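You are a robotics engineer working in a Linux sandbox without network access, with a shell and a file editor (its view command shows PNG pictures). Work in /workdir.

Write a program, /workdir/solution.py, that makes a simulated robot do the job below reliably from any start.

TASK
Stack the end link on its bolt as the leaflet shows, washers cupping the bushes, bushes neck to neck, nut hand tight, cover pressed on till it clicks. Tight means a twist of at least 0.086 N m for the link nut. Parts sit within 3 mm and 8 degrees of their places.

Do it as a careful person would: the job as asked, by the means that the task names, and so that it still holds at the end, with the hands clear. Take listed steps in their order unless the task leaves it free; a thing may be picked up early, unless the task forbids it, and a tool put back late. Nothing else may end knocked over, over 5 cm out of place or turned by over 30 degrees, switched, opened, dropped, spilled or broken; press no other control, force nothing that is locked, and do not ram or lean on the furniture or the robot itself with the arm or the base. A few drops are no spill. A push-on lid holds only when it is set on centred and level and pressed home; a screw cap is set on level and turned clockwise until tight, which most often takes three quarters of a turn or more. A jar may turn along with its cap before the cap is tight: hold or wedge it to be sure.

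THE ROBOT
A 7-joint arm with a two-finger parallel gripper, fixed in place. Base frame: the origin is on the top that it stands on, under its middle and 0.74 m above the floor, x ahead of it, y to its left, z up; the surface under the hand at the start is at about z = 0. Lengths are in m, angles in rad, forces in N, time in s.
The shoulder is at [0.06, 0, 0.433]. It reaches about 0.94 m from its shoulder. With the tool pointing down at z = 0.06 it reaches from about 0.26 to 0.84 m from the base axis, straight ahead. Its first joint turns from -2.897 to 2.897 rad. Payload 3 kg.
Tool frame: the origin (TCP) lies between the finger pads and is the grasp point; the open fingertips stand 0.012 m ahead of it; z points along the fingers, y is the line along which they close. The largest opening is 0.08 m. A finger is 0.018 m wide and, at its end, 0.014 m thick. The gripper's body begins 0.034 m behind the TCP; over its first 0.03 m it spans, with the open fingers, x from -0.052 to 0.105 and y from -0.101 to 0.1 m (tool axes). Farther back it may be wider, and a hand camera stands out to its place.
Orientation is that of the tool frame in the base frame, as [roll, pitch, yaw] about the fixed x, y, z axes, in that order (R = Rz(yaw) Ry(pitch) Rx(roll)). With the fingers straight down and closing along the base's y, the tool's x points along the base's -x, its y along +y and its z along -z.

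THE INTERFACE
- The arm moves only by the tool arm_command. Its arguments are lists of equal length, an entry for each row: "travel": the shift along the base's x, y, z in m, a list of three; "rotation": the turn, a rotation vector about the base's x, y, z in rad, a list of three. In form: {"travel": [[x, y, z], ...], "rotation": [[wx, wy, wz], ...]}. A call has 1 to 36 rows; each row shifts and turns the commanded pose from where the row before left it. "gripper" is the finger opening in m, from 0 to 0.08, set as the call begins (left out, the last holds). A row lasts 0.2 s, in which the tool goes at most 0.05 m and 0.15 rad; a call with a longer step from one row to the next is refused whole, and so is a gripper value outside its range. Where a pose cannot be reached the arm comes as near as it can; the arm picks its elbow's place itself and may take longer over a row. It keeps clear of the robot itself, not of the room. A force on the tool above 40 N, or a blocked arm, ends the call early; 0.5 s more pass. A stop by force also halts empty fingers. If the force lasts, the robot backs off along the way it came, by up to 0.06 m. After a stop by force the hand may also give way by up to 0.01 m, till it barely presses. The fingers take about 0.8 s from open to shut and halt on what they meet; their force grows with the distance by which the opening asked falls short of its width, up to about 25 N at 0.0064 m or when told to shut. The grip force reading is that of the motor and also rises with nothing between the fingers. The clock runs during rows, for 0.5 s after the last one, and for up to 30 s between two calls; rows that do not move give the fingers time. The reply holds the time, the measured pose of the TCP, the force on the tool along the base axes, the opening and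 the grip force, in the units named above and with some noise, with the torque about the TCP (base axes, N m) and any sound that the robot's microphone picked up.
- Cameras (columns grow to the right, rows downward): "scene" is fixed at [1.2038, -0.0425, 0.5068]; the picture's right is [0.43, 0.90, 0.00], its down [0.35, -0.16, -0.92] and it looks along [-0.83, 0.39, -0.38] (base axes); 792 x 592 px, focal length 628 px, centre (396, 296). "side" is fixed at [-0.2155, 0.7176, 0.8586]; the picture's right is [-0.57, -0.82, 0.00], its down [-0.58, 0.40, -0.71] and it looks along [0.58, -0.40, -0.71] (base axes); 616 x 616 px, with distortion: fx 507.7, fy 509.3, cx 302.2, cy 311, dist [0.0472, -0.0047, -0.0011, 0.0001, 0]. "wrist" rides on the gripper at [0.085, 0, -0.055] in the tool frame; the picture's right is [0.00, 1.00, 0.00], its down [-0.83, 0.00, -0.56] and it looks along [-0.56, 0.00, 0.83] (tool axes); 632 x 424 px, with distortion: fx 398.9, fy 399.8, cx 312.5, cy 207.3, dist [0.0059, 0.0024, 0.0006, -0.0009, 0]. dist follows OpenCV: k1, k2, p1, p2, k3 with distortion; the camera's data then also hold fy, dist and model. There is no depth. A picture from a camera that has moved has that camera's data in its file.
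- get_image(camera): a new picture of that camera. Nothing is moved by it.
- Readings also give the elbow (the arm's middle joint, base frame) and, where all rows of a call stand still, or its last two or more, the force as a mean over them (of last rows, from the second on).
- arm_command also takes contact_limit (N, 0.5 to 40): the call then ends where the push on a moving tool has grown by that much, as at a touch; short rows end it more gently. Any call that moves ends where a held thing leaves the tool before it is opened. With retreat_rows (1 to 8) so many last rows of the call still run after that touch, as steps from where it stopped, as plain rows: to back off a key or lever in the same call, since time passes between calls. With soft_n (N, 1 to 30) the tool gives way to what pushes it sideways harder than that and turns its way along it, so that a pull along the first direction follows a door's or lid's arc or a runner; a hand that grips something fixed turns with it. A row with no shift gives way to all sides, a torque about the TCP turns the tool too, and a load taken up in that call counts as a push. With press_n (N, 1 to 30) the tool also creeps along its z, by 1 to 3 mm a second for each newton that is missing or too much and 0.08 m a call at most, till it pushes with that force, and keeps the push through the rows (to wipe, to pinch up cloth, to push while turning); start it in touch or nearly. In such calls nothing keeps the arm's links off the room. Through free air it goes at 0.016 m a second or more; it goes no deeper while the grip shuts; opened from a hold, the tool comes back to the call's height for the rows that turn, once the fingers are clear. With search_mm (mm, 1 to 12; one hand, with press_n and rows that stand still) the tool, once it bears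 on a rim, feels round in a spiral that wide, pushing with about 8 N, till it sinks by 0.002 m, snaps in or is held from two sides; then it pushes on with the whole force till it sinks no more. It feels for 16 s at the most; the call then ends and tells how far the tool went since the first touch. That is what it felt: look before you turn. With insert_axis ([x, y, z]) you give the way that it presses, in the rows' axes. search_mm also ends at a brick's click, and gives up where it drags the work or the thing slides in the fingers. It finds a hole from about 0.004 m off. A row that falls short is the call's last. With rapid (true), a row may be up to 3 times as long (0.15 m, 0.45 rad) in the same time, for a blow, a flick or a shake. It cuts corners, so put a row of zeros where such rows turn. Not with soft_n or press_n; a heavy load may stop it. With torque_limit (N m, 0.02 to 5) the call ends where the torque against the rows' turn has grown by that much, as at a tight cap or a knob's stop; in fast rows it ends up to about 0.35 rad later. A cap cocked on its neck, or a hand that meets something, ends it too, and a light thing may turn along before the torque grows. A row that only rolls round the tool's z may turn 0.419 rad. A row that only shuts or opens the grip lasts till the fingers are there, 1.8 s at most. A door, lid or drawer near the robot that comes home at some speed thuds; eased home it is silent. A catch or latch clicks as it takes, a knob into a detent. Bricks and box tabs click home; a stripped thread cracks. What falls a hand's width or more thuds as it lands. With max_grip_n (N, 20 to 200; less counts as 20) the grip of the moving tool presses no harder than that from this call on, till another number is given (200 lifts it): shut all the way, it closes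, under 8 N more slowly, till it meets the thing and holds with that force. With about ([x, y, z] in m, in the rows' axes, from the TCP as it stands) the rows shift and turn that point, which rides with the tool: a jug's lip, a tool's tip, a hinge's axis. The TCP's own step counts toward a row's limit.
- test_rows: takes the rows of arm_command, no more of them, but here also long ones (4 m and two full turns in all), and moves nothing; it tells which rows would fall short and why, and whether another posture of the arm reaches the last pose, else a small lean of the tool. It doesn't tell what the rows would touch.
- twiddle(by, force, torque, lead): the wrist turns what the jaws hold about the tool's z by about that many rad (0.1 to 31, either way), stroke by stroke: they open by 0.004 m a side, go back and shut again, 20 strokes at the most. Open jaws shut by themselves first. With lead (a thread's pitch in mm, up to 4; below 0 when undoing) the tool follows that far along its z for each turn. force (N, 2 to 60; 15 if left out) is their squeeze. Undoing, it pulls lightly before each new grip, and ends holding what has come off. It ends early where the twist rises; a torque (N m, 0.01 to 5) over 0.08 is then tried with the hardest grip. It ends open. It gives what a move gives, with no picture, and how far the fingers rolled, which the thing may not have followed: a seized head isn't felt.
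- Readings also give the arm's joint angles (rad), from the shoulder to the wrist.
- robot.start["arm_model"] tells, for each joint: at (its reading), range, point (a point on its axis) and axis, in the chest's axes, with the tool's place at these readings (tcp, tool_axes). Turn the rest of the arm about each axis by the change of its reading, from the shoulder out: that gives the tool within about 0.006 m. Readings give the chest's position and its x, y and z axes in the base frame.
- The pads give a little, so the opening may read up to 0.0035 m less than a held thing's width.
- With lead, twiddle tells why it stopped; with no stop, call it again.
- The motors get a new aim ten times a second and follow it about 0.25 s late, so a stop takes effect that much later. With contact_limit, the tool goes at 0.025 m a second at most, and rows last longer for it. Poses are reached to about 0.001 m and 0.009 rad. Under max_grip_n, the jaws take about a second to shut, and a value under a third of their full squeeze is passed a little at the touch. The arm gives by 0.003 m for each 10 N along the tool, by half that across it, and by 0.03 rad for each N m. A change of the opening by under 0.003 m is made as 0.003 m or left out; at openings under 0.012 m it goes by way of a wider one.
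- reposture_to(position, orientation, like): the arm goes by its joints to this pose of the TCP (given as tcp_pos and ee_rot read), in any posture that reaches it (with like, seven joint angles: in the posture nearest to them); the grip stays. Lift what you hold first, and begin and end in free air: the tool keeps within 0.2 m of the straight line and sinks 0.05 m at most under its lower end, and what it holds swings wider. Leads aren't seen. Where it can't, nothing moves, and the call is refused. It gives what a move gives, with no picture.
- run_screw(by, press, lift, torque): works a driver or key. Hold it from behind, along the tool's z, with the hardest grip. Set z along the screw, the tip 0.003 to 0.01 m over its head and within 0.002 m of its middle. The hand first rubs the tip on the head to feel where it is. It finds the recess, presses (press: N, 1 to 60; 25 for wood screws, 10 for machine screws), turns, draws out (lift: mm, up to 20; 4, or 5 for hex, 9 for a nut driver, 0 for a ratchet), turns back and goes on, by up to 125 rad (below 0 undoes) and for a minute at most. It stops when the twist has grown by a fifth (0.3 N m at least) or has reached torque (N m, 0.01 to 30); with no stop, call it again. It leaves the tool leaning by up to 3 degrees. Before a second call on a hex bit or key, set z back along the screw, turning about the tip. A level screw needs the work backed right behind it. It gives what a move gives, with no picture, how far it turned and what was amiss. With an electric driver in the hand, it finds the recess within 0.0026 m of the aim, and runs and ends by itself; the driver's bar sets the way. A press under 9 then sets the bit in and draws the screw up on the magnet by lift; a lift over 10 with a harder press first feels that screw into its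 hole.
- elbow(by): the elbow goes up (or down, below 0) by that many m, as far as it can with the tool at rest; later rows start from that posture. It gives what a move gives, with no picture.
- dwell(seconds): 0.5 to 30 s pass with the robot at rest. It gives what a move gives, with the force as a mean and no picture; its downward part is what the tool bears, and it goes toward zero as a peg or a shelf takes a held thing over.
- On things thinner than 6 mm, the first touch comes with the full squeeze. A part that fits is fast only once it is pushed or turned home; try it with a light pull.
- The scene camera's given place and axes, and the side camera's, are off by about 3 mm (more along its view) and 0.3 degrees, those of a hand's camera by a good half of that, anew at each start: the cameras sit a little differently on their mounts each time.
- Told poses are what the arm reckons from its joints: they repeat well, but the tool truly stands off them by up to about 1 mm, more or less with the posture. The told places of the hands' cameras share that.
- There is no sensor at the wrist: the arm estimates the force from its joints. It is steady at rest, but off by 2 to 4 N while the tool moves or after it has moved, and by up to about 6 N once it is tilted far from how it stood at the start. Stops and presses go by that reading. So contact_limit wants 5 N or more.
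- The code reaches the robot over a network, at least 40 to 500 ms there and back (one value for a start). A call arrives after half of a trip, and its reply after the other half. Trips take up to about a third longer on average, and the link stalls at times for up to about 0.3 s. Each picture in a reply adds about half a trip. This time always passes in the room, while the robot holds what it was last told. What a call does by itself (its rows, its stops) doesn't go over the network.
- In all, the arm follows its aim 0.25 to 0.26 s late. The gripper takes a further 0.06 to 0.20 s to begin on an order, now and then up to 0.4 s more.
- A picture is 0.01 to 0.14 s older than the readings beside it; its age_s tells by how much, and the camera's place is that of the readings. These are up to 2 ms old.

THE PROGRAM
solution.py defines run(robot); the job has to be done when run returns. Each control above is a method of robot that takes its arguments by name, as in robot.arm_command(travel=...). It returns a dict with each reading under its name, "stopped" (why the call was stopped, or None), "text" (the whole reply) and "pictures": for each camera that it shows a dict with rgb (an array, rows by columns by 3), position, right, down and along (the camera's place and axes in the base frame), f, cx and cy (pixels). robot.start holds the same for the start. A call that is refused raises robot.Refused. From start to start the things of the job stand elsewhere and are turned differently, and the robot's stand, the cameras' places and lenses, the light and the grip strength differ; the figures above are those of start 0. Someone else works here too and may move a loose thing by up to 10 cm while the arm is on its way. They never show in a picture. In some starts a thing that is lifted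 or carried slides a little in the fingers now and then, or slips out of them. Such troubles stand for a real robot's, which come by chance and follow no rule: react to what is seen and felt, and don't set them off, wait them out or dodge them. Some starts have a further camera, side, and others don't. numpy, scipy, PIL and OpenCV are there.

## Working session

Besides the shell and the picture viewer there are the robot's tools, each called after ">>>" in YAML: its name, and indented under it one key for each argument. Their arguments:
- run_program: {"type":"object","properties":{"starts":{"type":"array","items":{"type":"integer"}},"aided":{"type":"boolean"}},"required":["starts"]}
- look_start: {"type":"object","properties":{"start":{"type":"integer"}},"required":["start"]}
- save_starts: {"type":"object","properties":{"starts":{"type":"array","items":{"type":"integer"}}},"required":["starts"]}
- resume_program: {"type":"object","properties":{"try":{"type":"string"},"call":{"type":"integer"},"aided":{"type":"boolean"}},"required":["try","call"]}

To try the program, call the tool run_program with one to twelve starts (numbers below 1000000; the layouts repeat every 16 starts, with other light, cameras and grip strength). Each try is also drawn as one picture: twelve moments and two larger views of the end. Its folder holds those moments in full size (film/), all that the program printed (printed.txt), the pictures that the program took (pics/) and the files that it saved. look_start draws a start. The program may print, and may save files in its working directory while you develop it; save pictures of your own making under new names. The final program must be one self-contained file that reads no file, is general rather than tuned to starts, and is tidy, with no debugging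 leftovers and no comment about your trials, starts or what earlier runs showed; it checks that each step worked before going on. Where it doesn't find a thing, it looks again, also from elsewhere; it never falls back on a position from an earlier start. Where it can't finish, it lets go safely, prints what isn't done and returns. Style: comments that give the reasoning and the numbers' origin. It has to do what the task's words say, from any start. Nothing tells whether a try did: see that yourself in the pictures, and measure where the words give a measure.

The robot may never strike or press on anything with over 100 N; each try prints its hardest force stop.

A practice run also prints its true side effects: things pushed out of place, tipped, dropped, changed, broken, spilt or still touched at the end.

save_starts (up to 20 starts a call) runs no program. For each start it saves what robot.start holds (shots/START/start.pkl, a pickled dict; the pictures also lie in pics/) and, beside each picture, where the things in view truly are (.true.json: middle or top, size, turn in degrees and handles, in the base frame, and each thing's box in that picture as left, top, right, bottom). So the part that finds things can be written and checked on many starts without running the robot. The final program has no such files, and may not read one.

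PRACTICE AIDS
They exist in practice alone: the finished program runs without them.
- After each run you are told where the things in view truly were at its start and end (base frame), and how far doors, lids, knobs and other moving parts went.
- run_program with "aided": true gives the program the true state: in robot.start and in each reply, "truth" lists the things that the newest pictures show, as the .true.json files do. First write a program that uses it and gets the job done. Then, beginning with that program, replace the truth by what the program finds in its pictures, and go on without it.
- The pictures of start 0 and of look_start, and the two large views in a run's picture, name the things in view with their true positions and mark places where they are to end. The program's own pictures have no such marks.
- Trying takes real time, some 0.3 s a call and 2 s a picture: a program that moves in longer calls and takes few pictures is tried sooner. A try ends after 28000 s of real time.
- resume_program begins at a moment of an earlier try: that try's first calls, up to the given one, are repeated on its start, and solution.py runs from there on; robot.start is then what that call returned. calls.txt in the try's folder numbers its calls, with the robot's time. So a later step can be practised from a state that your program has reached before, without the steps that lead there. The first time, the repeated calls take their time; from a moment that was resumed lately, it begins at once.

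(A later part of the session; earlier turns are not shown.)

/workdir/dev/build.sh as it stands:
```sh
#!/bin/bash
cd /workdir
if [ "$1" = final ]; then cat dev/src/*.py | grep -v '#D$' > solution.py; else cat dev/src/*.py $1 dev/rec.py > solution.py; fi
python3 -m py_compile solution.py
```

```bash
cd /workdir && cat dev/src/60_job.py
```

```text
# ---------------------------------------------------------------- the job

ALL_ROUND = (-1.8, -0.9, 0.0, 0.9, 1.8, 2.7, 3.5)   # twists that show everything about the hand
TOUCH = 6.0      # N; the force reading wanders by up to 4 N
PITCH = 1.5      # mm, the bolt's thread
TORQUE = 0.15    # N m; well over the 0.086 that counts as tight, as the arm only estimates it
NUT_TWIST = 2.2  # from here, strokes of half a turn keep the last joint off its limit
NUT_GRIP = 0.0153   # the TCP over the nut's foot: the fingertips, 0.012 m ahead, just clear its flange


class Hold:
    """A part in the fingers: its middle and its axes in the tool frame, and which way its axis is to point."""

    def __init__(self, part, way, arm):
        self.shape = part.shape
        self.offset, self.axes = (part.position - arm.position) @ arm.axes * [1, 0, 1], arm.axes.T @ part.axes
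        self.square = abs(self.axes[1, 2]) < 0.3
        if self.square:   # the pads lay its axis along them
            self.axes = swing(self.axes[:, 2], unit(self.axes[:, 2] * [1, 0, 1])) @ self.axes
        self.way = way or np.sign(tool_axes(0.0, level_lean(self.axes[:, 2], 0))[2] @ self.axes[:, 2])

    def fills(self, opening):
        """Whether this reading suits the part. The nut reads up to 4 mm wider across its corners or its flange."""
        if self.square:
            return -3 * MM < opening - self.shape.width < 4.5 * MM
        return max(min(self.shape.height, self.shape.width) - 4 * MM, MM) < opening < self.shape.span + MM

    @property
    def top(self):
        return self.way * self.axes[:, 2]

    @property
    def level(self):
        return level_lean(self.top, 1)

    @property
    def foot(self):
        return self.offset - self.top * self.shape.height / 2

    def measure(self, view):
        """Find it in this picture, as it may have slid along the pads or turned between them."""
        tcp, tool = view.hand

        def fit(position, axes, reaches):
            return Fit([view], self.shape, position, [1.5 * MM, 0.4 * MM, 1.5 * MM, 0, 0.05, 0.1 * (self.shape is NUT)],
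                       axes, frame=tool, pivot=tcp, reaches=reaches)

        stayed = [fit(tcp + tool @ self.offset, tool @ self.axes @ spin, (3, 3, 2, 2)) for spin in self.shape.spins]
        slid = [fit(tcp + tool @ (turn([0, angle, 0]) @ self.offset + [x, 0, z]), tool @ turn([0, angle, 0]) @ self.axes, (8, 5, 3))
                for x, z, angle in grid(MM * np.array([-4, 0, 4]), MM * np.array([-6, -2, 2, 6, 10]), [-0.3, -0.15, 0, 0.15, 0.3])]
        slid = [fit(rough.position, rough.axes, (3, 3, 2, 2)) for rough in sorted(slid, key=lambda rough: -rough.merit)[:3]]
        best = max(stayed + slid, key=lambda found: found.merit + 0.1 * (found in stayed))
        log("hold", self.offset * 1000, "change", ((best.position - tcp) @ tool - self.offset) * 1000, spin_between(self.axes, tool.T @ best.axes), "%.2f %.2f stayed %.2f" % (best.score, best.merit, stayed[0].merit))  #D
        self.offset, self.axes = (best.position - tcp) @ tool, tool.T @ best.axes


class Job:
    def __init__(self, robot):
        self.arm, self.bench = Arm(robot), None
        self.route, self.hold = None, None   # the route that the hand is out on, and what it holds
        self.last_seen = None                # where the part in work was before it went missing
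        self.at_bolt = False                 # whether that part has been over the bolt
        self.tip = None                      # the bolt's tip, as it was last seen beside a held part
        self.reason = "it took too many tries"

    # ---- looking round

    def sweep(self, position):
        views = []
        for twist in ALL_ROUND[::1 if self.arm.reply["joint angles"][6] > -0.8 else -1]:
            try:
                self.arm.reposture(position, twist)
            except self.arm.robot.Refused:
                continue
            views.append(self.arm.look())
        return views

    def find_bolt(self):
        arm, views = self.arm, []
        for place in [arm.position] + [at_height(SHOULDER, 0.42) + 0.45 * heading(angle) for angle in (0.0, 1.0, -1.0)]:
            views = views[-7:] + self.sweep(place)
            arm.wood = wood_colour(views)
            for view in views:
                view.classify(arm.wood)
            bolt = find_bolt(views)
            if bolt is not None:
                return bolt, views
        raise Setback("the bolt was not found")

    def set_up(self):
        """Find the bolt, calibrate the wrist camera on it and survey the table."""
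        arm = self.arm
        bolt, far = self.find_bolt()
        near = []
        # The mount's error turns with the hand and the bolt doesn't, so views from all round tell them
        # apart. Views from beside the bolt fix the camera's distance, and leaning ones its height.
        for k, twist in enumerate(ALL_ROUND[::-1]):
            arm.reposture(at_height(bolt, HUB), twist)
            near.append(arm.look())
            axes = tool_axes(bearing(bolt) + twist, -0.5 * (k % 2))
            arm.go(at_height(bolt, 0.23) + (0.04 if k % 4 < 2 else -0.04) * axes[:, 1], axes)
            near.append(arm.look())
            arm.go(at_height(bolt, HUB))
        views = far[-7:] + near
        # The camera's told place also stands off the TCP's by a millimetre or so along the base's axes.
        arm.camera_shift = np.linalg.lstsq(np.concatenate([np.c_[np.eye(3), view.hand[1]] for view in near]),
                                           np.concatenate([view.told_eye - view.hand[0] for view in near]), rcond=None)[0][:3]
        for view in views:
            view.told_eye -= arm.camera_shift
        bolt = find_bolt(near)
        if bolt is None:
            raise Setback("the bolt was lost from view")
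        fit = Fit(near, BOLT, at_height(bolt, BOLT_TOP / 2), [5 * MM, 5 * MM, MM, 0, 0, 0],
                  reaches=(14, 8, 5, 3, 2), mount_spread=[2 * MM] * 3 + [0.0035] * 3)
        log("calibration", fit.position * 1000, fit.mount * 1000, fit.score, arm.camera_shift * 1000)  #D
        if fit.score < 0.35:
            raise Setback("the camera could not be calibrated on the bolt")
        arm.mount = fit.mount
        for view in views:
            view.correct(arm.mount)
        self.bench, self.tip = Bench(views, at_height(fit.position, 0)), fit.position + BOLT_TOP / 2 * UP

    def on_bolt(self, z):
        """The point of the bolt's axis at this true height; the arm's own heights are off by up to 1 mm."""
        return self.tip + (z - BOLT_TOP) * UP

    def height(self, point):
        """The true height of a point near the bolt."""
        return point[2] - self.tip[2] + BOLT_TOP

    def look_for(self, shape):
        """Survey again from over the bolt, then from round about, till no part of this shape is missing."""
        bench = self.bench
        self.rise()
        middle = self.sweep(at_height(bench.bolt, HUB))
        bench.survey(middle, shape)
        around = [bench.bolt + 0.17 * heading(bearing(bench.bolt) + angle) for angle in (0.0, np.pi / 2, -np.pi / 2, np.pi)]
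        for place in around if self.last_seen is None else [self.last_seen] + around:
            if not bench.missing(shape):
                break
            reach = np.clip(np.linalg.norm(place[:2] - SHOULDER[:2]), 0.33, 0.66)   # what the arm has at this height
            bench.survey(middle + self.sweep(at_height(SHOULDER, HUB) + reach * heading(bearing(place))), shape)

    # ---- moving

    def check(self, moved, what):
        """Raise if the part that should be held is gone, or if a move was stopped."""
        arm, hold = self.arm, self.hold
        if hold and not hold.fills(arm.opening):
            self.hold, self.last_seen = None, arm.position
            self.at_bolt |= np.linalg.norm((arm.position - self.bench.bolt)[:2]) < 0.02
            arm.stand(2, gripper=hold.shape.width + PLAY)
            raise Setback(f"the {hold.shape.name} slipped out {what}")
        if not moved:
            raise Setback(f"the arm was stopped {what}")

    def move(self, poses, what, **options):
        """Follow the poses. The force reading may feign a light touch, so a first one isn't final."""
        arm = self.arm
        if not arm.follow(poses, **options):
            self.check("force" in str(arm.reply["stopped"]) and "limit" not in arm.reply["stopped"], what)
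            nearest = np.argmin([np.linalg.norm(point - arm.position) for point, _ in poses])
            self.check(arm.follow(poses[nearest:], step=0.004, contact_limit=8), what)
        self.check(True, what)

    def travel(self, poses, gaps, what):
        """Briskly where the way is clear by 0.015 m, else slowly and stopping at a touch."""
        tight = np.minimum(gaps, np.r_[gaps[0], gaps[:-1]]) < 0.015
        for stretch in np.split(np.arange(len(poses)), np.nonzero(np.diff(tight))[0] + 1):
            self.move([poses[k] for k in stretch], what, **(dict(step=0.005, contact_limit=8) if tight[stretch[0]] else {}))

    def set_out(self, route, what, **options):
        """Go along a route to over its goal."""
        arm = self.arm
        self.withdraw()
        if np.linalg.norm(spin_between(arm.aim[1], route.poses[0][1])) > 0.1 or abs(arm.reply["joint angles"][2]) > 0.4:
            self.rise()
            hub = at_height(self.bench.bolt, HUB + 0.05 * abs(route.first_lean))
            try:
                arm.reposture(hub, route.twist, route.first_lean)
            except arm.robot.Refused:
                # Too much in one go: turn the hand upright, and let the next rows bring the lean.
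                for twist in np.linspace(arm.twist, route.twist, 3):
                    arm.reposture(hub, twist)
            self.check(True, what)
        if not arm.reaches(route.poses + [(route.goal, route.axes)]):
            raise Setback(f"the arm would fall short {what}")
        self.move(route.poses[:1], what, **options)
        self.route = route
        self.travel(route.poses[1:], route.gaps[1:], what)

    def withdraw(self):
        """Straight up, and back along the route to over the bolt."""
        arm, route = self.arm, self.route
        if route:
            hover = route.poses[-1][0]
            if arm.position[2] < hover[2] - 0.005:
                self.move([(at_height(arm.aim[0], hover[2]), arm.aim[1])], "going up", step=0.005, contact_limit=15)
            last = np.argmin([np.linalg.norm(point - arm.position) for point, _ in route.poses])
            self.travel(route.poses[last::-1], route.gaps[last::-1], "on the way to the bolt")
            self.route = None

    def rise(self):
        self.withdraw()
        self.move([(at_height(self.arm.aim[0], HUB), self.arm.aim[1])], "over the bolt")

    def let_go(self):
        self.check(True, "before it was let go")
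        self.arm.stand(2, gripper=self.arm.opening + PLAY)
        self.hold = None

    # ---- taking a part

    def inspect(self, part, views):
        """Measure the part with one more picture."""
        bench = self.bench
        views.append(self.arm.look())
        if len(views) == 1:
            bench.update(views)   # someone may have moved this part, or put another one next to it
        before = part.position, part.axes, part.merit
        if len(views) < 3:
            part.measure(views, 3 * MM, (16, 8, 4, 3, 2), any_way=part.merit < 1.3 or not part.upright)
        else:
            part.measure(views, 2 * MM, (4, 3, 2))
        part.rate(views[:2])   # in the last picture the fingers hide the wood round it
        log("look", len(views), part.shape.name, part.position * 1000, (part.position - before[0]) * 1000, part.axes[:, 2], "%.2f %.2f" % (part.score, part.merit))  #D
        # Before the dark vice a black part makes no blob and only its edges tell, at times only from nearer.
        faint = part.trust < 0.9 and part.merit < 1.25
        if faint and len(views) == 1:
            part.position, part.axes, part.merit = before
        if part not in bench.parts or part.is_gone(views[-1]) or faint and len(views) > 1:
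            bench.forget(part)
            raise Setback(f"no {part.shape.name} is where one was seen")

    def take(self, part, way):
        """Come down round the part, measuring it on the way, and grip it."""
        arm, bench, name, views = self.arm, self.bench, part.shape.name, []
        self.last_seen, route = part.position, plan_grasp(arm.chain, bench, part, way)
        if route is None:
            bench.forget(part)
            raise Setback(f"the {name} can't be reached")
        log("plan", name, way, part.position, "twist %.1f lean %.2f gap %.0f" % (route.twist, route.lean, route.gap * 1000), (route.gaps * 1000).round()[-7:], arm.reply["time"])  #D
        bench.bad_routes.append(route)   # till it has proved good
        aside = route.goal - grasp_point(part, route.lean)
        self.set_out(route, f"on the way to the {name}", gripper=route.opening)
        self.inspect(part, views)
        self.move([(grasp_point(part, route.lean) + aside + 0.05 * UP, route.axes)], f"over the {name}", step=0.005, contact_limit=8)
        self.inspect(part, views)
        part.inspected = True
        bench.bad_routes.pop()

        # Now its pose is sure, and the plan is made again.
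        if part.top(way)[2] < -0.5 and bench.choose(part.shape, way) is not part:
            raise Setback(f"this {name} lies upside down")
        route = plan_grasp(arm.chain, bench, part, way, current=route)
        if route: log("replan twist %.1f lean %.2f gap %.0f" % (route.twist, route.lean, route.gap * 1000))  #D
        if route is None or route.lean != self.route.lean or abs(route.twist - self.route.twist) > 0.55:
            raise Setback(f"the {name} has to be taken another way")
        self.route, aside = route, route.goal - grasp_point(part, route.lean)
        bench.bad_routes.append(route)
        self.move([(route.goal + height * UP, route.axes) for height in (0.05, 0)], f"going down to the {name}",
                  step=0.005, contact_limit=TOUCH, gripper=route.opening)
        self.inspect(part, views)
        arm.settle(grasp_point(part, route.lean) + aside)
        if part.grip_point[2] < part.floor + 0.0055:
            # A washer that lies flat is lower than the fingertips, so they feel for its floor.
            arm.go(arm.aim[0] - 0.006 * UP, step=0.0005, contact_limit=5)
        self.hold = Hold(part, way, arm)
        arm.stand(2, gripper=0.0)
        log("gripped", arm.opening, arm.reply["grip_force"], self.hold.offset * 1000, "level %.2f" % self.hold.level, arm.reply["ft_force"])  #D
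        arm.look(covers=[])  #D
        bench.forget(part, ghost=bool(arm.opening < MM))
        self.check(True, "of the closing fingers")
        bench.bad_routes.pop()
        self.withdraw()

    def put_down(self):
        """Set the held part on bare table, turned toward the right way up as far as the hand can."""
        arm, hold = self.arm, self.hold
        for lean in put_down_lean(hold.level) * np.array([1, 0.9, 0.7, 0]) if hold.square else [0.0]:
            under = -np.min((hold.offset + hold.shape.corners @ hold.axes.T) @ tool_axes(0.0, lean)[2])
            route = plan_put_down(arm.chain, self.bench, arm.opening, lean, under)
            if route:
                log("put down", route.goal, "twist %.1f lean %.2f level %.2f gap %.0f" % (route.twist, lean, hold.level, route.gap * 1000))  #D
                self.set_out(route, "on the way to put it down")
                arm.go(route.goal, step=0.005, contact_limit=TOUCH)
                self.let_go()
                arm.look()  #D
                self.last_seen = route.goal
                return
        raise Setback(f"there is no room to put the {hold.shape.name} down")

    # ---- putting it on the bolt

    def carry_to_bolt(self):
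        """Bring the held part over the bolt, upright; False if it can't be held so."""
        arm, hold = self.arm, self.hold
        route = hold.square and fits_bolt(hold.shape, hold.level) and plan_to_bolt(arm.chain, self.bench, hold.shape, hold.level, arm.twist)
        if route:
            self.at_bolt = True
            self.set_out(route, "over the bolt")
        return bool(route)

    def line_up(self):
        """Measure the held part and the bolt's tip in one picture, so that the camera's errors cancel."""
        view = self.arm.look(covers=[])
        self.hold.measure(view)
        fit = Fit([view], TIP, at_height(self.bench.bolt, self.tip[2] - TIP.height / 2), [MM, MM, 0, 0, 0, 0], reaches=(6, 3, 2, 2))
        if fit.score > 0.6 and self.hold.shape is not COVER:   # the nut hides the tip by then
            self.tip = at_height(fit.position, self.tip[2])
        log("line", (fit.position - self.bench.bolt)[:2] * 1000, "%.2f" % fit.score)  #D

    def set_on_tip(self, depth, enough):
        """Lower the held part's foot by depth past the bolt's tip; it has to get at least enough past it."""
        arm, hold = self.arm, self.hold

        def pose(foot):
            axes = swing(arm.aim[1] @ hold.top, UP) @ arm.aim[1]
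            return foot - axes @ hold.foot, axes

        # The bores leave 0.7 mm of play, about as much as the measures err; if it stops, aim a little aside.
        for aside in 1.2 * MM * np.r_[np.zeros((2, 3)), heading(np.arange(0, 12, 2) * np.pi / 5)[:5]]:
            self.move([pose(self.tip + 0.025 * UP)], "over the bolt", step=0.02)
            self.line_up()
            arm.settle(*pose(self.tip + aside + 0.004 * UP))
            arm.go(*pose(self.tip + aside - depth * UP), step=0.0015, contact_limit=8)
            if hold.shape is COVER and self.height(arm.position + arm.axes @ hold.foot) > BOLT_TOP - enough:
                # It has only 0.5 mm of play round the nut's corners, so the hand feels for the way.
                arm.note(arm.robot.arm_command(travel=[[0, 0, 0]] * 3, rotation=[[0, 0, 0]] * 3, press_n=8, search_mm=2, insert_axis=[0, 0, -1]))
                log("search", arm.reply["text"][:60], arm.reply["text"][-250:])  #D
            self.check(True, "at the bolt's tip")
            foot = self.height(arm.position + arm.axes @ hold.foot)
            log("tip", (arm.position + arm.axes @ hold.foot - self.tip) * 1000, arm.reply["ft_force"])  #D
            if foot < BOLT_TOP - enough:
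                return foot
        raise Setback(f"the {hold.shape.name} would not go on the bolt")

    def slide_on(self, seat):
        """Thread a washer, bush or spacer on the bolt, and let it slide down to its seat."""
        arm = self.arm
        self.set_on_tip(0.013, 0.0075)
        goal = self.on_bolt(seat + MM) - arm.aim[1] @ self.hold.foot
        # The palm, 0.034 m behind the TCP, can't pass the bolt's tip; a leaning finger's root could meet the stack.
        arm.go(at_height(goal, max(goal[2], BOLT_TOP - 0.026)), step=0.004, contact_limit=TOUCH)
        self.let_go()

    def start_nut(self, seat):
        """Set the nut on the thread, and make the first half turn without letting go."""
        arm, hold = self.arm, self.hold
        # It comes to rest on the thread's start, 1.5 mm under the tip.
        height = self.set_on_tip(0.005, 0.5 * MM)
        poses = [(self.on_bolt(height - MM - PITCH * MM * angle / (2 * np.pi)) - turn(-angle * UP) @ arm.aim[1] @ hold.foot,
                  turn(-angle * UP) @ arm.aim[1]) for angle in np.arange(0, np.pi, 0.13)]
        arm.follow(poses)
        self.let_go()
        self.leave_nut()

    def leave_nut(self):
        """Straight up with open fingers; the hand has turned away from the route that it came by."""
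        arm, self.route = self.arm, None
        arm.stand(2, gripper=2 * NUT.radius + PLAY)
        self.move([(at_height(arm.aim[0], TRANSIT), arm.aim[1])], "going up from the nut", step=0.005, contact_limit=15)

    def set_cover(self, seat):
        """Lower the cover over the nut till it rests, 1.2 mm over its seat."""
        self.set_on_tip(BOLT_TOP - seat, 0.004)
        self.let_go()

    def find_on_bolt(self, shape, way, seat):
        """From over the bolt, with the hand upright: the height of this part's foot on it, or None."""
        arm, bolt = self.arm, self.bench.bolt
        route = plan_to_bolt(arm.chain, self.bench, shape, 0.0, NUT_TWIST if shape is NUT else arm.twist)
        if route is None:
            raise Setback("the hand has no room at the bolt")
        self.set_out(route, "over the bolt")
        views = []
        # A view from farther back sees the stack more from its side, which tells heights better.
        for back in (0.05, 0.0):
            self.move([(at_height(bolt, TRANSIT - 0.02) + back * route.axes[:, 0], route.axes)], "over the bolt", contact_limit=8)
            views.append(arm.look())
        heights = np.arange(seat, BOLT_TOP + 0.002, 0.003) + shape.height / 2
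        ways = [spin @ FLIP if way < 0 else spin for spin in shape.spins]
        fits = [Fit(views, shape, self.on_bolt(z), [0.5 * MM, 0.5 * MM, 1.5 * MM, 0, 0, 0.2 * (shape is NUT)], axes, reaches=(5, 3, 2))
                for z in heights for axes in ways]
        fit = max(fits, key=lambda fit: fit.merit + 0.2 * (self.height(fit.position) < heights[0] + 0.004))
        foot = self.height(fit.position) - shape.height / 2
        log("on bolt", shape.name, "%.1f" % ((foot - seat) * 1000), (fit.position - bolt)[:2] * 1000, "%.2f %.2f" % (fit.score, fit.merit), "first %.2f %.2f" % (fits[0].score, fits[0].merit))  #D
        # Its merit and the share of its material come to 1.9 or more if it is there, and to 1 at most if it isn't.
        filled = min((shares(view, shape, fit.position, fit.axes) or [0])[0] for view in views)
        return foot if fit.merit + filled > 1.45 else None

    def tighten(self, seat, foot):
        """Run the nut down till the twist rises with the nut on its seat."""
        arm = self.arm
        # A call makes about three turns, and the nut needs six or seven.
        for _ in range(6):
            arm.stand(2, gripper=2 * NUT.radius + PLAY)
            arm.settle(self.on_bolt(foot + NUT_GRIP))
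            reply = arm.note(arm.robot.twiddle(by=20, force=15, torque=TORQUE, lead=PITCH))
            log("twiddle", arm.position * 1000, reply["joint angles"], reply["text"][reply["text"].find("fingers rolled"):], reply["torque"], arm.opening)  #D
            felt = self.height(arm.position) - NUT_GRIP
            self.leave_nut()
            foot = self.find_on_bolt(NUT, 1, seat) or felt
            if "twist" in str(reply["stopped"]) and foot < seat + 2.5 * MM:
                return
        raise Setback("the nut would not get tight")

    def press_home(self, seat):
        """Press the cover with the shut fingertips, harder each time, till it clicks."""
        arm = self.arm
        touch = self.on_bolt(seat + COVER.height + 0.012)
        arm.stand(2, gripper=0.0)
        arm.settle(touch + 0.006 * UP)
        # The arm gives 0.003 m for each 10 N, and it stops itself at 40 N.
        for force in (12, 18, 24, 30, 36, 40):
            if "snap" not in arm.heard:
                arm.go(touch - 0.0003 * force * UP, step=0.001)
                log("press", force, arm.position[2], arm.reply["ft_force"])  #D
        arm.go(touch + 0.02 * UP, step=0.01)
        if "snap" not in arm.heard:
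            raise Setback("the cover would not click")

    def finish(self, shape, way, seat):
        """Bring home the part that is on the bolt; False if it isn't there."""
        foot = self.find_on_bolt(shape, way, seat)
        if foot is None:
            return False
        if shape is NUT:
            self.tighten(seat, foot)
        elif shape is COVER:
            self.press_home(seat)
        elif foot > seat + 0.005:
            raise Setback(f"the {shape.name} is stuck on the bolt")
        self.bench.wanted.remove(shape)
        self.bench.stack_top = seat + shape.height
        return True

    def add(self, shape, way, seat):
        """Get one part onto the stack, whatever happens to it on the way."""
        bench, self.at_bolt = self.bench, False
        unfound, vain_searches = 0, 0
        for _ in range(16):
            NOTE.update(shape=shape.name, seat=seat)  #D
            if self.arm.knocks > 3:
                raise Setback("the hand keeps running into something")
            try:
                if self.hold:
                    self.put_down()
                if self.at_bolt and self.finish(shape, way, seat):
                    return
                self.at_bolt = False
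                if bench.missing(shape) > unfound or not bench.choose(shape, way):
                    self.look_for(shape)
                    unfound = bench.missing(shape)
                part = bench.choose(shape, way)
                if part is None:
                    self.reason, vain_searches = f"no {shape.name} was found", vain_searches + 1
                    if vain_searches == 2:
                        break
                    continue
                self.take(part, way)
                if self.carry_to_bolt():
                    {NUT: self.start_nut, COVER: self.set_cover}.get(shape, self.slide_on)(seat)
            except (Setback, self.arm.robot.Refused) as setback:
                log("SETBACK", setback, self.arm.reply["time"])  #D
                self.reason = setback
        raise Setback(self.reason)

    def leave(self):
        """Empty the hand, and take it clear of the work."""
        for step in (self.put_down, self.lower_and_open, self.rise):
            try:
                if self.hold or step == self.rise:
                    step()
            except (Setback, self.arm.robot.Refused) as setback:
                print("While leaving:", setback)

    def lower_and_open(self):
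        """The last resort: down until the held part or the hand touches something, and let go there."""
        self.arm.go(at_height(self.arm.aim[0], 0.015), step=0.005, contact_limit=TOUCH)
        self.let_go()


def run(robot):
    job, done = Job(robot), 0
    try:
        job.set_up()
        for step in STACK:
            job.add(*step)
            done += 1
        print("Done: the link is stacked, the nut is tight and the cover has clicked.")
    except (Setback, robot.Refused) as setback:
        print(f"Not done, because {setback}. Still to go on the bolt:", ", ".join(shape.name for shape, _, _ in STACK[done:]))
    finally:
        job.leave()
        job.arm.look()  #D
```

```bash
cd /workdir && dev/build.sh && cat dev/rec.py && ls dev && cat dev/hook_recover.py dev/hook_drop.py && df -h . && ls
```

```text
# ---- development only: record pictures
import pickle
SHOTS = []
_look = Arm.look
def _rec_look(self, covers=None):
    v = _look(self, covers)
    import sys
    SHOTS.append(dict(pic=dict(rgb=cv2.imencode('.png', v.rgb)[1], position=v.told_eye, right=v.told_axes[0], down=v.told_axes[1], along=v.told_axes[2], f=v.matrix[0,0], fy=v.matrix[1,1], cx=v.matrix[0,2], cy=v.matrix[1,2], dist=v.dist),
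        tcp=self.position, axes=self.axes, op=self.opening, q=self.reply['joint angles'], mount=self.mount, wood=self.wood, covers=covers, time=self.reply['time'], truth=self.reply.get('truth'), tag=sys._getframe(1).f_code.co_name, note=dict(NOTE)))
    if len(SHOTS) % 40 == 0: _dump()
    if self.reply['time'] > TIME_CAP[0] and not LEAVING: LEAVING.append(1); raise TimeUp()
    return v
TIME_CAP, LEAVING = [globals().get('CAP', 1900)], []
class TimeUp(Exception): pass
def _dump():
    k = (len(SHOTS) - 1) // 40
    pickle.dump(SHOTS[40 * k:], open('shots%03d.pkl' % k, 'wb'))
    if len(SHOTS) % 40 == 0: SHOTS[40 * k:] = [None] * 40
NOTE = {}
Arm.look = _rec_look
_run = run
def run(robot):
    try:
        _run(robot)
    except TimeUp:
        print('time cap')
    finally:
        if len(SHOTS) % 40: _dump()
np.set_printoptions(precision=3, suppress=True, linewidth=250)
_LOG = open('log.txt', 'w')
def log(*a):
    print('[%d]' % len(SHOTS), *[np.round(x, 2 if np.abs(x).max() > 0.9 else 3) if isinstance(x, np.ndarray) else str(x).replace('\n', ' | ') for x in a], file=_LOG, flush=True)
b1.py
base.py
benches.pkl
build.sh
cam.py
e1.py
e2.py
e3.py
e4.py
e5.py
e6.py
e7.py
e8.py
e9.py
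hook_drop.py
hook_recover.py
inst.py
lg.py
m.png
m2.png
m32.png
m40.png
mos.py
o.png
off.py
rec.py
rs.py
sc0.png
sc1.png
sc2.png
sc3.png
sh.py
src
src_v1
src_v2
src_v3
sub.py
t1.py
t10.py
t11.py
t12.py
t13.py
t14.py
t15.py
t16.py
t17.py
t18.py
t19.py
t2.py
t20.py
t21.py
t22.py
t23.py
t24.py
t3.py
t30.py
t31.py
t32.py
t33.py
t34.py
t4.py
t5.py
t6.py
t7.py
t8.py
t9.py
tru.py


# ---- development only: drop parts again and again, and get each back over the bolt
class Back(Exception): pass
DROPS, KNOWN = [0], []
_withdraw, _choose = Job.withdraw, Bench.choose
def _withdraw2(self):
    if self.hold and DROPS[0] and self.route:
        DROPS[0] -= 1
        arm, route = self.arm, self.route
        rng = np.random.default_rng(int(arm.reply['time'] * 10))
        k = int(rng.integers(2, 8))
        arm.go(*route.poses[-1], step=0.005)
        arm.follow(route.poses[:k - 1:-1])
        axes = arm.aim[1]
        arm.go(arm.aim[0], turn(axes[:, 1] * rng.uniform(-0.2, 0.2) + axes[:, 0] * rng.uniform(-0.1, 0.1)) @ axes)
        arm.go(route.poses[k - 1][0], axes, gripper=0.05)
        log("DROP", self.hold.shape.name, arm.position, "%.3f" % np.linalg.norm((arm.position - self.bench.bolt)[:2]), arm.reply['time'])
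        KNOWN[:] = self.bench.parts
        arm.stand(4, gripper=0.0)
        self.check(True, "by the hook")
    _withdraw(self)
def _choose2(self, shape, way):
    parts = self.parts
    if not DROPS[0]:
        self.parts = [p for p in parts if p not in KNOWN]
    try: return _choose(self, shape, way)
    finally: self.parts = parts
def _back(self, seat):
    log("RECOVERED", self.hold.shape.name, "level %.2f" % self.hold.level, self.arm.reply['time'])
    raise Back()
Job.withdraw, Bench.choose = _withdraw2, _choose2
Job.slide_on = Job.start_nut = Job.set_cover = _back
def run(robot):
    job = Job(robot); job.set_up()
    rng = np.random.default_rng(int(job.arm.reply['time'] * 100))
    order = [STACK[k] for k in np.r_[rng.permutation([1, 2, 3, 4, 5, 9, 10]), rng.permutation([1, 2, 3, 4, 5, 9, 10])]]
    for shape, way, seat in order:
        if job.arm.reply['time'] > 1900: break
        if shape not in job.bench.wanted: continue
        DROPS[0] = 1
        try:
            job.add(shape, way, seat)
            log("ONBOLT", shape.name)
        except Back:
            try:
                job.put_down(); job.look_for(shape)
            except (Setback, robot.Refused) as e: log("SETBACK after", e)
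        except Setback as e:
            log("FAILED", shape.name, e, job.arm.reply['time']); job.bench.wanted.remove(shape)
    job.leave()


# ---- development only: drop each part once on its way, and probe the nut's torque
_take, _add, _tighten = Job.take, Job.add, Job.tighten
DROPS = [0]
DROP_SHAPES = (WASHER, BUSH, SPACER, NUT, COVER)
def _add2(self, shape, way, seat):
    DROPS[0] = int(shape in DROP_SHAPES)
    _add(self, shape, way, seat)
_withdraw = Job.withdraw
def _withdraw2(self):
    if self.hold and DROPS[0] and self.route:
        DROPS[0] -= 1
        arm, route = self.arm, self.route
        rng = np.random.default_rng(int(arm.reply['time'] * 10))
        k = int(rng.integers(3, 11))
        arm.go(*route.poses[-1], step=0.005)
        arm.follow(route.poses[:k - 1:-1])
        axes = arm.aim[1]
        arm.go(arm.aim[0], turn(axes[:, 1] * rng.uniform(-0.3, 0.3) + axes[:, 0] * rng.uniform(-0.2, 0.2)) @ axes)
        arm.go(route.poses[k - 1][0], axes, gripper=0.05)
        log("DROP", arm.position)
        arm.stand(4, gripper=0.0)
        self.check(True, "by the hook")
    _withdraw(self)
def _tighten2(self, seat, foot):
    _tighten(self, seat, foot)
    if not PROBE: return
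    arm = self.arm
    arm.settle(at_height(self.bench.bolt, seat + NUT_GRIP))
    arm.stand(6, gripper=0.0)
    a0, out = arm.axes, []
    for k in range(14):
        arm.go(arm.aim[0], turn(-0.02 * UP) @ arm.aim[1]); arm.stand(2)
        out.append((round(spin_between(a0, arm.axes)[2], 3), arm.reply['torque'][2], arm.opening))
        if abs(out[-1][1] - out[0][1]) > 0.22: break
    log("PROBE", [tuple(map(float, o)) for o in out])
    arm.stand(3, gripper=0.03); arm.go(at_height(arm.aim[0], 0.23))
PROBE = False
Job.add, Job.withdraw, Job.tighten = _add2, _withdraw2, _tighten2
Filesystem      Size  Used Avail Use% Mounted on
/dev/vda        252G  3.1G   79G   4% /
__pycache__
dev
pics
runs
shots
solution.py
start0
```

>>> run_program:
  starts: [126,144,145,146,147,148,149,151,153,158]

```text
start 126: the program ran to its end; ended at 894 s after 520 calls; force stops 0; side effects: none; picture: runs/018_start126/film.png
truly, at the start (base frame, m): cup washer middle [0.054, 0.318, 0.033], turned -3.0 degrees; link bush middle [0.505, 0.352, 0.01], turned -49.0 degrees; link bush middle [0.644, 0.297, 0.01], turned -3.0 degrees; cup washer middle [0.058, 0.382, 0.029], turned -3.0 degrees; link spacer middle [0.331, 0.236, 0.025], turned -93.0 degrees; cup washer middle [0.148, 0.377, 0.033], turned -3.0 degrees; link bush middle [0.747, 0.305, 0.01], turned 79.0 degrees; link bush middle [0.412, 0.356, 0.01], turned -13.0 degrees; cup washer middle [0.144, 0.313, 0.029], turned -3.0 degrees; link nut middle [0.606, 0.398, 0.006], turned -8.0 degrees; nut cover middle [0.321, 0.397, 0.009], turned 171.0 degrees
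truly, at the end (base frame, m): cup washer middle [0.35, 0.29, 0.128], turned -50.0 degrees; link bush middle [0.35, 0.289, 0.045], turned -40.0 degrees; link bush middle [0.35, 0.29, 0.156], turned 15.0 degrees; cup washer middle [0.35, 0.289, 0.165], turned -47.0 degrees; link spacer middle [0.35, 0.29, 0.101], turned -88.0 degrees; cup washer middle [0.351, 0.289, 0.037], turned -18.0 degrees; link bush middle [0.35, 0.29, 0.137], turned 98.0 degrees; link bush middle [0.35, 0.29, 0.064], turned -17.0 degrees; cup washer middle [0.35, 0.29, 0.073], turned -30.0 degrees; link nut middle [0.35, 0.29, 0.177], turned -149.0 degrees; nut cover middle [0.321, 0.397, 0.009], turned 171.0 degrees; washer board middle [0.101, 0.348, 0.018], turned -3.0 degrees; leaflet middle [0.149, 0.572, 0.133], turned 5.0 degrees; side view leaflet middle [0.547, 0.602, 0.133], turned 2.0 degrees
Not done, because the arm was stopped over the bolt. Still to go on the bolt: nut, cover
While leaving: the arm was stopped over the bolt

start 144: the program ran to its end; ended at 1051 s after 532 calls; force stops 0; side effects: none; picture: runs/018_start144/film.png
truly, at the start (base frame, m): cup washer middle [0.214, 0.247, 0.033], turned -14.0 degrees; link bush middle [0.602, 0.425, 0.01], turned -1.0 degrees; link bush middle [0.686, 0.137, 0.01], turned -20.0 degrees; cup washer middle [0.23, 0.309, 0.029], turned -14.0 degrees; link spacer middle [0.67, 0.314, 0.025], turned -134.0 degrees; cup washer middle [0.317, 0.287, 0.033], turned -14.0 degrees; link bush middle [0.449, 0.402, 0.01], turned 142.0 degrees; link bush middle [0.656, 0.269, 0.01], turned 4.0 degrees; cup washer middle [0.301, 0.225, 0.029], turned -14.0 degrees; link nut middle [0.527, 0.138, 0.006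], turned -154.0 degrees; nut cover middle [0.721, 0.371, 0.009], turned -50.0 degrees
truly, at the end (base frame, m): cup washer middle [0.45, 0.29, 0.129], turned -37.0 degrees; link bush middle [0.45, 0.29, 0.137], turned -6.0 degrees; link bush middle [0.45, 0.291, 0.156], turned 4.0 degrees; cup washer middle [0.45, 0.29, 0.165], turned -39.0 degrees; link spacer middle [0.451, 0.289, 0.101], turned -125.0 degrees; cup washer middle [0.449, 0.29, 0.037], turned -6.0 degrees; link bush middle [0.45, 0.29, 0.045], turned 135.0 degrees; link bush middle [0.451, 0.29, 0.064], turned 9.0 degrees; cup washer middle [0.45, 0.289, 0.073], turned -25.0 degrees; link nut middle [0.45, 0.29, 0.173], turned -130.0 degrees; nut cover middle [0.45, 0.29, 0.178], turned -44.0 degrees; leaflet middle [0.343, 0.54, 0.133], turned -1.0 degrees; washer board middle [0.266, 0.267, 0.018], turned -14.0 degrees
Done: the link is stacked, the nut is tight and the cover has clicked.

start 145: the program ran to its end; ended at 1057 s after 574 calls; force stops 0; side effects: none; picture: runs/018_start145/film.png
truly, at the start (base frame, m): 
truly, at the end (base frame, m): cup washer middle [0.558, 0.148, 0.129], turned 167.0 degrees; link bush middle [0.559, 0.148, 0.137], turned 39.0 degrees; link bush middle [0.559, 0.149, 0.156], turned -115.0 degrees; cup washer middle [0.558, 0.149, 0.073], turned 156.0 degrees; link spacer middle [0.558, 0.148, 0.101], turned 91.0 degrees; cup washer middle [0.559, 0.149, 0.037], turned 175.0 degrees; link bush middle [0.559, 0.149, 0.046], turned -50.0 degrees; link bush middle [0.559, 0.149, 0.064], turned -97.0 degrees; cup washer middle [0.558, 0.148, 0.165], turned 161.0 degrees; link nut middle [0.559, 0.148, 0.173],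 turned 33.0 degrees; nut cover middle [0.559, 0.148, 0.178], turned -107.0 degrees; leaflet middle [0.857, 0.061, 0.133], turned -136.0 degrees; washer board middle [0.566, 0.383, 0.018], turned -174.0 degrees
Done: the link is stacked, the nut is tight and the cover has clicked.

start 146: the program ran to its end; ended at 1010 s after 532 calls; force stops 0; side effects: none; picture: runs/018_start146/film.png
truly, at the start (base frame, m): cup washer middle [0.522, 0.387, 0.033], turned -132.0 degrees; link bush middle [0.515, 0.183, 0.01], turned 74.0 degrees; link bush middle [0.336, -0.155, 0.01], turned -114.0 degrees; cup washer middle [0.569, 0.345, 0.029], turned -132.0 degrees; link spacer middle [0.452, -0.073, 0.025], turned 40.0 degrees; cup washer middle [0.51, 0.278, 0.033], turned -132.0 degrees; link bush middle [0.468, -0.135, 0.01], turned -179.0 degrees; link bush middle [0.362, -0.06, 0.01], turned -156.0 degrees; cup washer middle [0.462, 0.32, 0.029], turned -132.0 degrees; link nut middle [0.407, 0.157, 0.006], turned 47.0 degrees; nut cover middle [0.254, -0.158, 0.009], turned 160.0 degrees; washer board middle [0.516, 0.333, 0.018], turned -132.0 degrees
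truly, at the end (base frame, m): cup washer middle [0.453, 0.043, 0.129], turned -178.0 degrees; link bush middle [0.453, 0.042, 0.045], turned 54.0 degrees; link bush middle [0.453, 0.042, 0.156], turned -78.0 degrees; cup washer middle [0.453, 0.042, 0.165], turned -158.0 degrees; link spacer middle [0.452, 0.042, 0.101], turned 57.0 degrees; cup washer middle [0.453, 0.042, 0.037], turned -156.0 degrees; link bush middle [0.452, 0.042, 0.137], turned -153.0 degrees; link bush middle [0.452, 0.042, 0.064], turned -149.0 degrees; cup washer middle [0.453, 0.042, 0.073], turned 175.0 degrees; link nut middle [0.453, 0.042, 0.173], turned 21.0 degrees; nut cover middle [0.453, 0.042, 0.178], turned -155.0 degrees; leaflet middle [0.738, -0.106, 0.133], turned -135.0 degrees
Done: the link is stacked, the nut is tight and the cover has clicked.

start 147: the program ran to its end; ended at 1147 s after 568 calls; force stops 0; side effects: none; picture: runs/018_start147/film.png
truly, at the start (base frame, m): cup washer middle [0.168, -0.39, 0.033], turned -19.0 degrees; link bush middle [0.361, -0.415, 0.01], turned 10.0 degrees; link bush middle [0.782, -0.36, 0.01], turned -13.0 degrees; cup washer middle [0.189, -0.329, 0.029], turned -19.0 degrees; link spacer middle [0.665, -0.206, 0.025], turned -94.0 degrees; cup washer middle [0.274, -0.359, 0.033], turned -19.0 degrees; link bush middle [0.604, -0.179, 0.01], turned 62.0 degrees; link bush middle [0.625, -0.28, 0.01], turned 3.0 degrees; cup washer middle [0.253, -0.419, 0.029], turned -19.0 degrees; link nut middle [0.716, -0.151, 0.006], turned -25.0 degrees; nut cover middle [0.541, -0.312, 0.009], turned -63.0 degrees; washer board middle [0.221, -0.374, 0.018], turned -19.0 degrees
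truly, at the end (base frame, m): cup washer middle [0.5, -0.26, 0.129], turned 25.0 degrees; link bush middle [0.5, -0.26, 0.137], turned 42.0 degrees; link bush middle [0.5, -0.26, 0.156], turned -18.0 degrees; cup washer middle [0.5, -0.261, 0.165], turned 20.0 degrees; link spacer middle [0.5, -0.26, 0.101], turned -112.0 degrees; cup washer middle [0.5, -0.26, 0.037], turned -21.0 degrees; link bush middle [0.5, -0.26, 0.045], turned 49.0 degrees; link bush middle [0.5, -0.26, 0.064], turned 12.0 degrees; cup washer middle [0.5, -0.259, 0.073], turned 17.0 degrees; link nut middle [0.5, -0.26, 0.173], turned -76.0 degrees; nut cover middle [0.5, -0.26, 0.178], turned -63.0 degrees; leaflet middle [0.387, 0.029, 0.133], turned 0.0 degrees
Done: the link is stacked, the nut is tight and the cover has clicked.

start 148: the program ran to its end; ended at 982 s after 537 calls; force stops 0; side effects: none; picture: runs/018_start148/film.png
truly, at the start (base frame, m): cup washer middle [0.816, 0.328, 0.033], turned -160.0 degrees; link bush middle [0.631, 0.111, 0.01], turned 78.0 degrees; link bush middle [0.39, -0.026, 0.01], turned -152.0 degrees; cup washer middle [0.838, 0.267, 0.029], turned -160.0 degrees; link spacer middle [0.392, 0.047, 0.025], turned -140.0 degrees; cup washer middle [0.754, 0.237, 0.033], turned -160.0 degrees; link bush middle [0.597, 0.261, 0.01], turned 21.0 degrees; link bush middle [0.469, 0.048, 0.01], turned -165.0 degrees; cup washer middle [0.732, 0.297, 0.029], turned -160.0 degrees; link nut middle [0.525, -0.101, 0.006], turned 37.0 degrees; nut cover middle [0.449, 0.199, 0.009], turned -178.0 degrees
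truly, at the end (base frame, m): cup washer middle [0.559, 0.149, 0.129], turned -172.0 degrees; link bush middle [0.559, 0.148, 0.045], turned 77.0 degrees; link bush middle [0.558, 0.149, 0.156], turned -131.0 degrees; cup washer middle [0.559, 0.148, 0.165], turned -161.0 degrees; link spacer middle [0.558, 0.148, 0.101], turned -132.0 degrees; cup washer middle [0.559, 0.149, 0.037], turned -162.0 degrees; link bush middle [0.559, 0.148, 0.137], turned 12.0 degrees; link bush middle [0.559, 0.148, 0.064], turned -154.0 degrees; cup washer middle [0.559, 0.148, 0.073], turned -167.0 degrees; link nut middle [0.559, 0.148, 0.173], turned 32.0 degrees; nut cover middle [0.559, 0.148, 0.178], turned 170.0 degrees; leaflet middle [0.847, 0.012, 0.133], turned -131.0 degrees; washer board middle [0.785, 0.282, 0.018], turned -160.0 degrees
Done: the link is stacked, the nut is tight and the cover has clicked.

start 149: the program ran to its end; ended at 1026 s after 568 calls; force stops 0; side effects: none; picture: runs/018_start149/film.png
truly, at the start (base frame, m): cup washer middle [0.22, 0.296, 0.033], turned -28.0 degrees; link bush middle [0.477, 0.133, 0.01], turned 127.0 degrees; link bush middle [0.698, 0.192, 0.01], turned 14.0 degrees; cup washer middle [0.249, 0.352, 0.029], turned -28.0 degrees; link spacer middle [0.593, 0.152, 0.025], turned 84.0 degrees; cup washer middle [0.329, 0.311, 0.033], turned -28.0 degrees; link bush middle [0.508, 0.19, 0.01], turned 72.0 degrees; link bush middle [0.626, 0.338, 0.01], turned -19.0 degrees; cup washer middle [0.299, 0.254, 0.029], turned -28.0 degrees; link nut middle [0.656, 0.467, 0.006], turned -32.0 degrees; nut cover middle [0.807, 0.168, 0.009], turned 116.0 degrees
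truly, at the end (base frame, m): cup washer middle [0.501, 0.24, 0.129], turned -60.0 degrees; link bush middle [0.5, 0.24, 0.137], turned 150.0 degrees; link bush middle [0.5, 0.24, 0.156], turned 27.0 degrees; cup washer middle [0.5, 0.239, 0.165], turned -61.0 degrees; link spacer middle [0.499, 0.24, 0.101], turned 96.0 degrees; cup washer middle [0.501, 0.24, 0.037], turned 17.0 degrees; link bush middle [0.5, 0.24, 0.045], turned 79.0 degrees; link bush middle [0.5, 0.24, 0.064], turned -24.0 degrees; cup washer middle [0.5, 0.24, 0.073], turned -45.0 degrees; link nut middle [0.5, 0.24, 0.173], turned -69.0 degrees; nut cover middle [0.5, 0.24, 0.178], turned 130.0 degrees; leaflet middle [0.329, 0.51, 0.133], turned 1.0 degrees; washer board middle [0.274, 0.303, 0.018], turned -28.0 degrees
Done: the link is stacked, the nut is tight and the cover has clicked.

start 151: the program ran to its end; ended at 1082 s after 592 calls; force stops 0; side effects: none; picture: runs/018_start151/film.png
truly, at the start (base frame, m): cup washer middle [0.622, 0.28, 0.033], turned -140.0 degrees; link bush middle [0.276, -0.054, 0.01], turned -169.0 degrees; link bush middle [0.273, -0.132, 0.01], turned -135.0 degrees; cup washer middle [0.663, 0.231, 0.029], turned -140.0 degrees; link spacer middle [0.455, -0.076, 0.025], turned -59.0 degrees; cup washer middle [0.594, 0.173, 0.033], turned -140.0 degrees; link bush middle [0.36, 0.128, 0.01], turned 40.0 degrees; link bush middle [0.308, 0.065, 0.01], turned -161.0 degrees; cup washer middle [0.552, 0.223, 0.029], turned -140.0 degrees; link nut middle [0.237, -0.191, 0.006], turned 112.0 degrees; nut cover middle [0.44, 0.094, 0.009], turned -34.0 degrees
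truly, at the end (base frame, m): cup washer middle [0.453, 0.042, 0.129], turned 179.0 degrees; link bush middle [0.453, 0.042, 0.137], turned -149.0 degrees; link bush middle [0.453, 0.043, 0.156], turned -49.0 degrees; cup washer middle [0.453, 0.042, 0.165], turned -160.0 degrees; link spacer middle [0.452, 0.042, 0.101], turned -42.0 degrees; cup washer middle [0.452, 0.042, 0.037], turned -140.0 degrees; link bush middle [0.453, 0.042, 0.045], turned 21.0 degrees; link bush middle [0.453, 0.043, 0.064], turned -180.0 degrees; cup washer middle [0.452, 0.043, 0.073], turned -179.0 degrees; link nut middle [0.453, 0.042, 0.173], turned 129.0 degrees; nut cover middle [0.453, 0.042, 0.178], turned -42.0 degrees; leaflet middle [0.74, -0.102, 0.133], turned -137.0 degrees; washer board middle [0.608, 0.227, 0.018], turned -140.0 degrees
Done: the link is stacked, the nut is tight and the cover has clicked.

start 153: the program ran to its end; ended at 1048 s after 528 calls; force stops 0; side effects: none; picture: runs/018_start153/film.png
truly, at the start (base frame, m): cup washer middle [0.246, 0.233, 0.033], turned 17.0 degrees; link bush middle [0.578, 0.268, 0.01], turned -36.0 degrees; link bush middle [0.787, 0.246, 0.01], turned 19.0 degrees; cup washer middle [0.228, 0.294, 0.029], turned 17.0 degrees; link spacer middle [0.803, 0.154, 0.025], turned -106.0 degrees; cup washer middle [0.314, 0.32, 0.033], turned 17.0 degrees; link bush middle [0.569, 0.162, 0.01], turned -151.0 degrees; link bush middle [0.649, 0.224, 0.01], turned -15.0 degrees; cup washer middle [0.332, 0.259, 0.029], turned 17.0 degrees; link nut middle [0.79, 0.298, 0.006], turned 3.0 degrees; nut cover middle [0.7, 0.205, 0.009], turned 103.0 degrees
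truly, at the end (base frame, m): cup washer middle [0.501, 0.24, 0.129], turned -7.0 degrees; link bush middle [0.5, 0.24, 0.045], turned -27.0 degrees; link bush middle [0.5, 0.24, 0.156], turned 29.0 degrees; cup washer middle [0.5, 0.24, 0.165], turned -15.0 degrees; link spacer middle [0.5, 0.239, 0.101], turned -90.0 degrees; cup washer middle [0.5, 0.24, 0.037], turned 57.0 degrees; link bush middle [0.5, 0.24, 0.137], turned -140.0 degrees; link bush middle [0.5, 0.24, 0.064], turned -7.0 degrees; cup washer middle [0.501, 0.24, 0.073], turned -1.0 degrees; link nut middle [0.5, 0.24, 0.173], turned 60.0 degrees; nut cover middle [0.5, 0.24, 0.178], turned 115.0 degrees; leaflet middle [0.39, 0.491, 0.133], turned -1.0 degrees; washer board middle [0.28, 0.277, 0.018], turned 17.0 degrees
Done: the link is stacked, the nut is tight and the cover has clicked.

start 158: the program ran to its end; ended at 1076 s after 580 calls; force stops 0; side effects: none; picture: runs/018_start158/film.png
truly, at the start (base frame, m): cup washer middle [0.054, 0.318, 0.033], turned -3.0 degrees; link bush middle [0.505, 0.352, 0.01], turned -49.0 degrees; link bush middle [0.644, 0.297, 0.01], turned -3.0 degrees; cup washer middle [0.058, 0.382, 0.029], turned -3.0 degrees; link spacer middle [0.331, 0.236, 0.025], turned -93.0 degrees; cup washer middle [0.148, 0.377, 0.033], turned -3.0 degrees; link bush middle [0.747, 0.305, 0.01], turned 79.0 degrees; link bush middle [0.412, 0.356, 0.01], turned -13.0 degrees; cup washer middle [0.144, 0.313, 0.029], turned -3.0 degrees; link nut middle [0.606, 0.398, 0.006], turned -8.0 degrees; nut cover middle [0.321, 0.397, 0.009], turned 171.0 degrees; leaflet middle [0.149, 0.572, 0.133], turned 5.0 degrees; washer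 board middle [0.101, 0.348, 0.018], turned -3.0 degrees
truly, at the end (base frame, m): cup washer middle [0.351, 0.29, 0.129], turned -50.0 degrees; link bush middle [0.35, 0.29, 0.045], turned -41.0 degrees; link bush middle [0.35, 0.289, 0.156], turned 16.0 degrees; cup washer middle [0.35, 0.289, 0.165], turned -49.0 degrees; link spacer middle [0.349, 0.29, 0.101], turned -91.0 degrees; cup washer middle [0.35, 0.291, 0.037], turned -66.0 degrees; link bush middle [0.35, 0.29, 0.137], turned 100.0 degrees; link bush middle [0.35, 0.29, 0.064], turned -6.0 degrees; cup washer middle [0.35, 0.29, 0.073], turned 12.0 degrees; link nut middle [0.35, 0.29, 0.173], turned -1.0 degrees; nut cover middle [0.35, 0.29, 0.178], turned 160.0 degrees; washer board middle [0.101, 0.348, 0.018], turned -3.0 degrees; leaflet middle [0.149, 0.572, 0.133], turned 5.0 degrees
Done: the link is stacked, the nut is tight and the cover has clicked.
```

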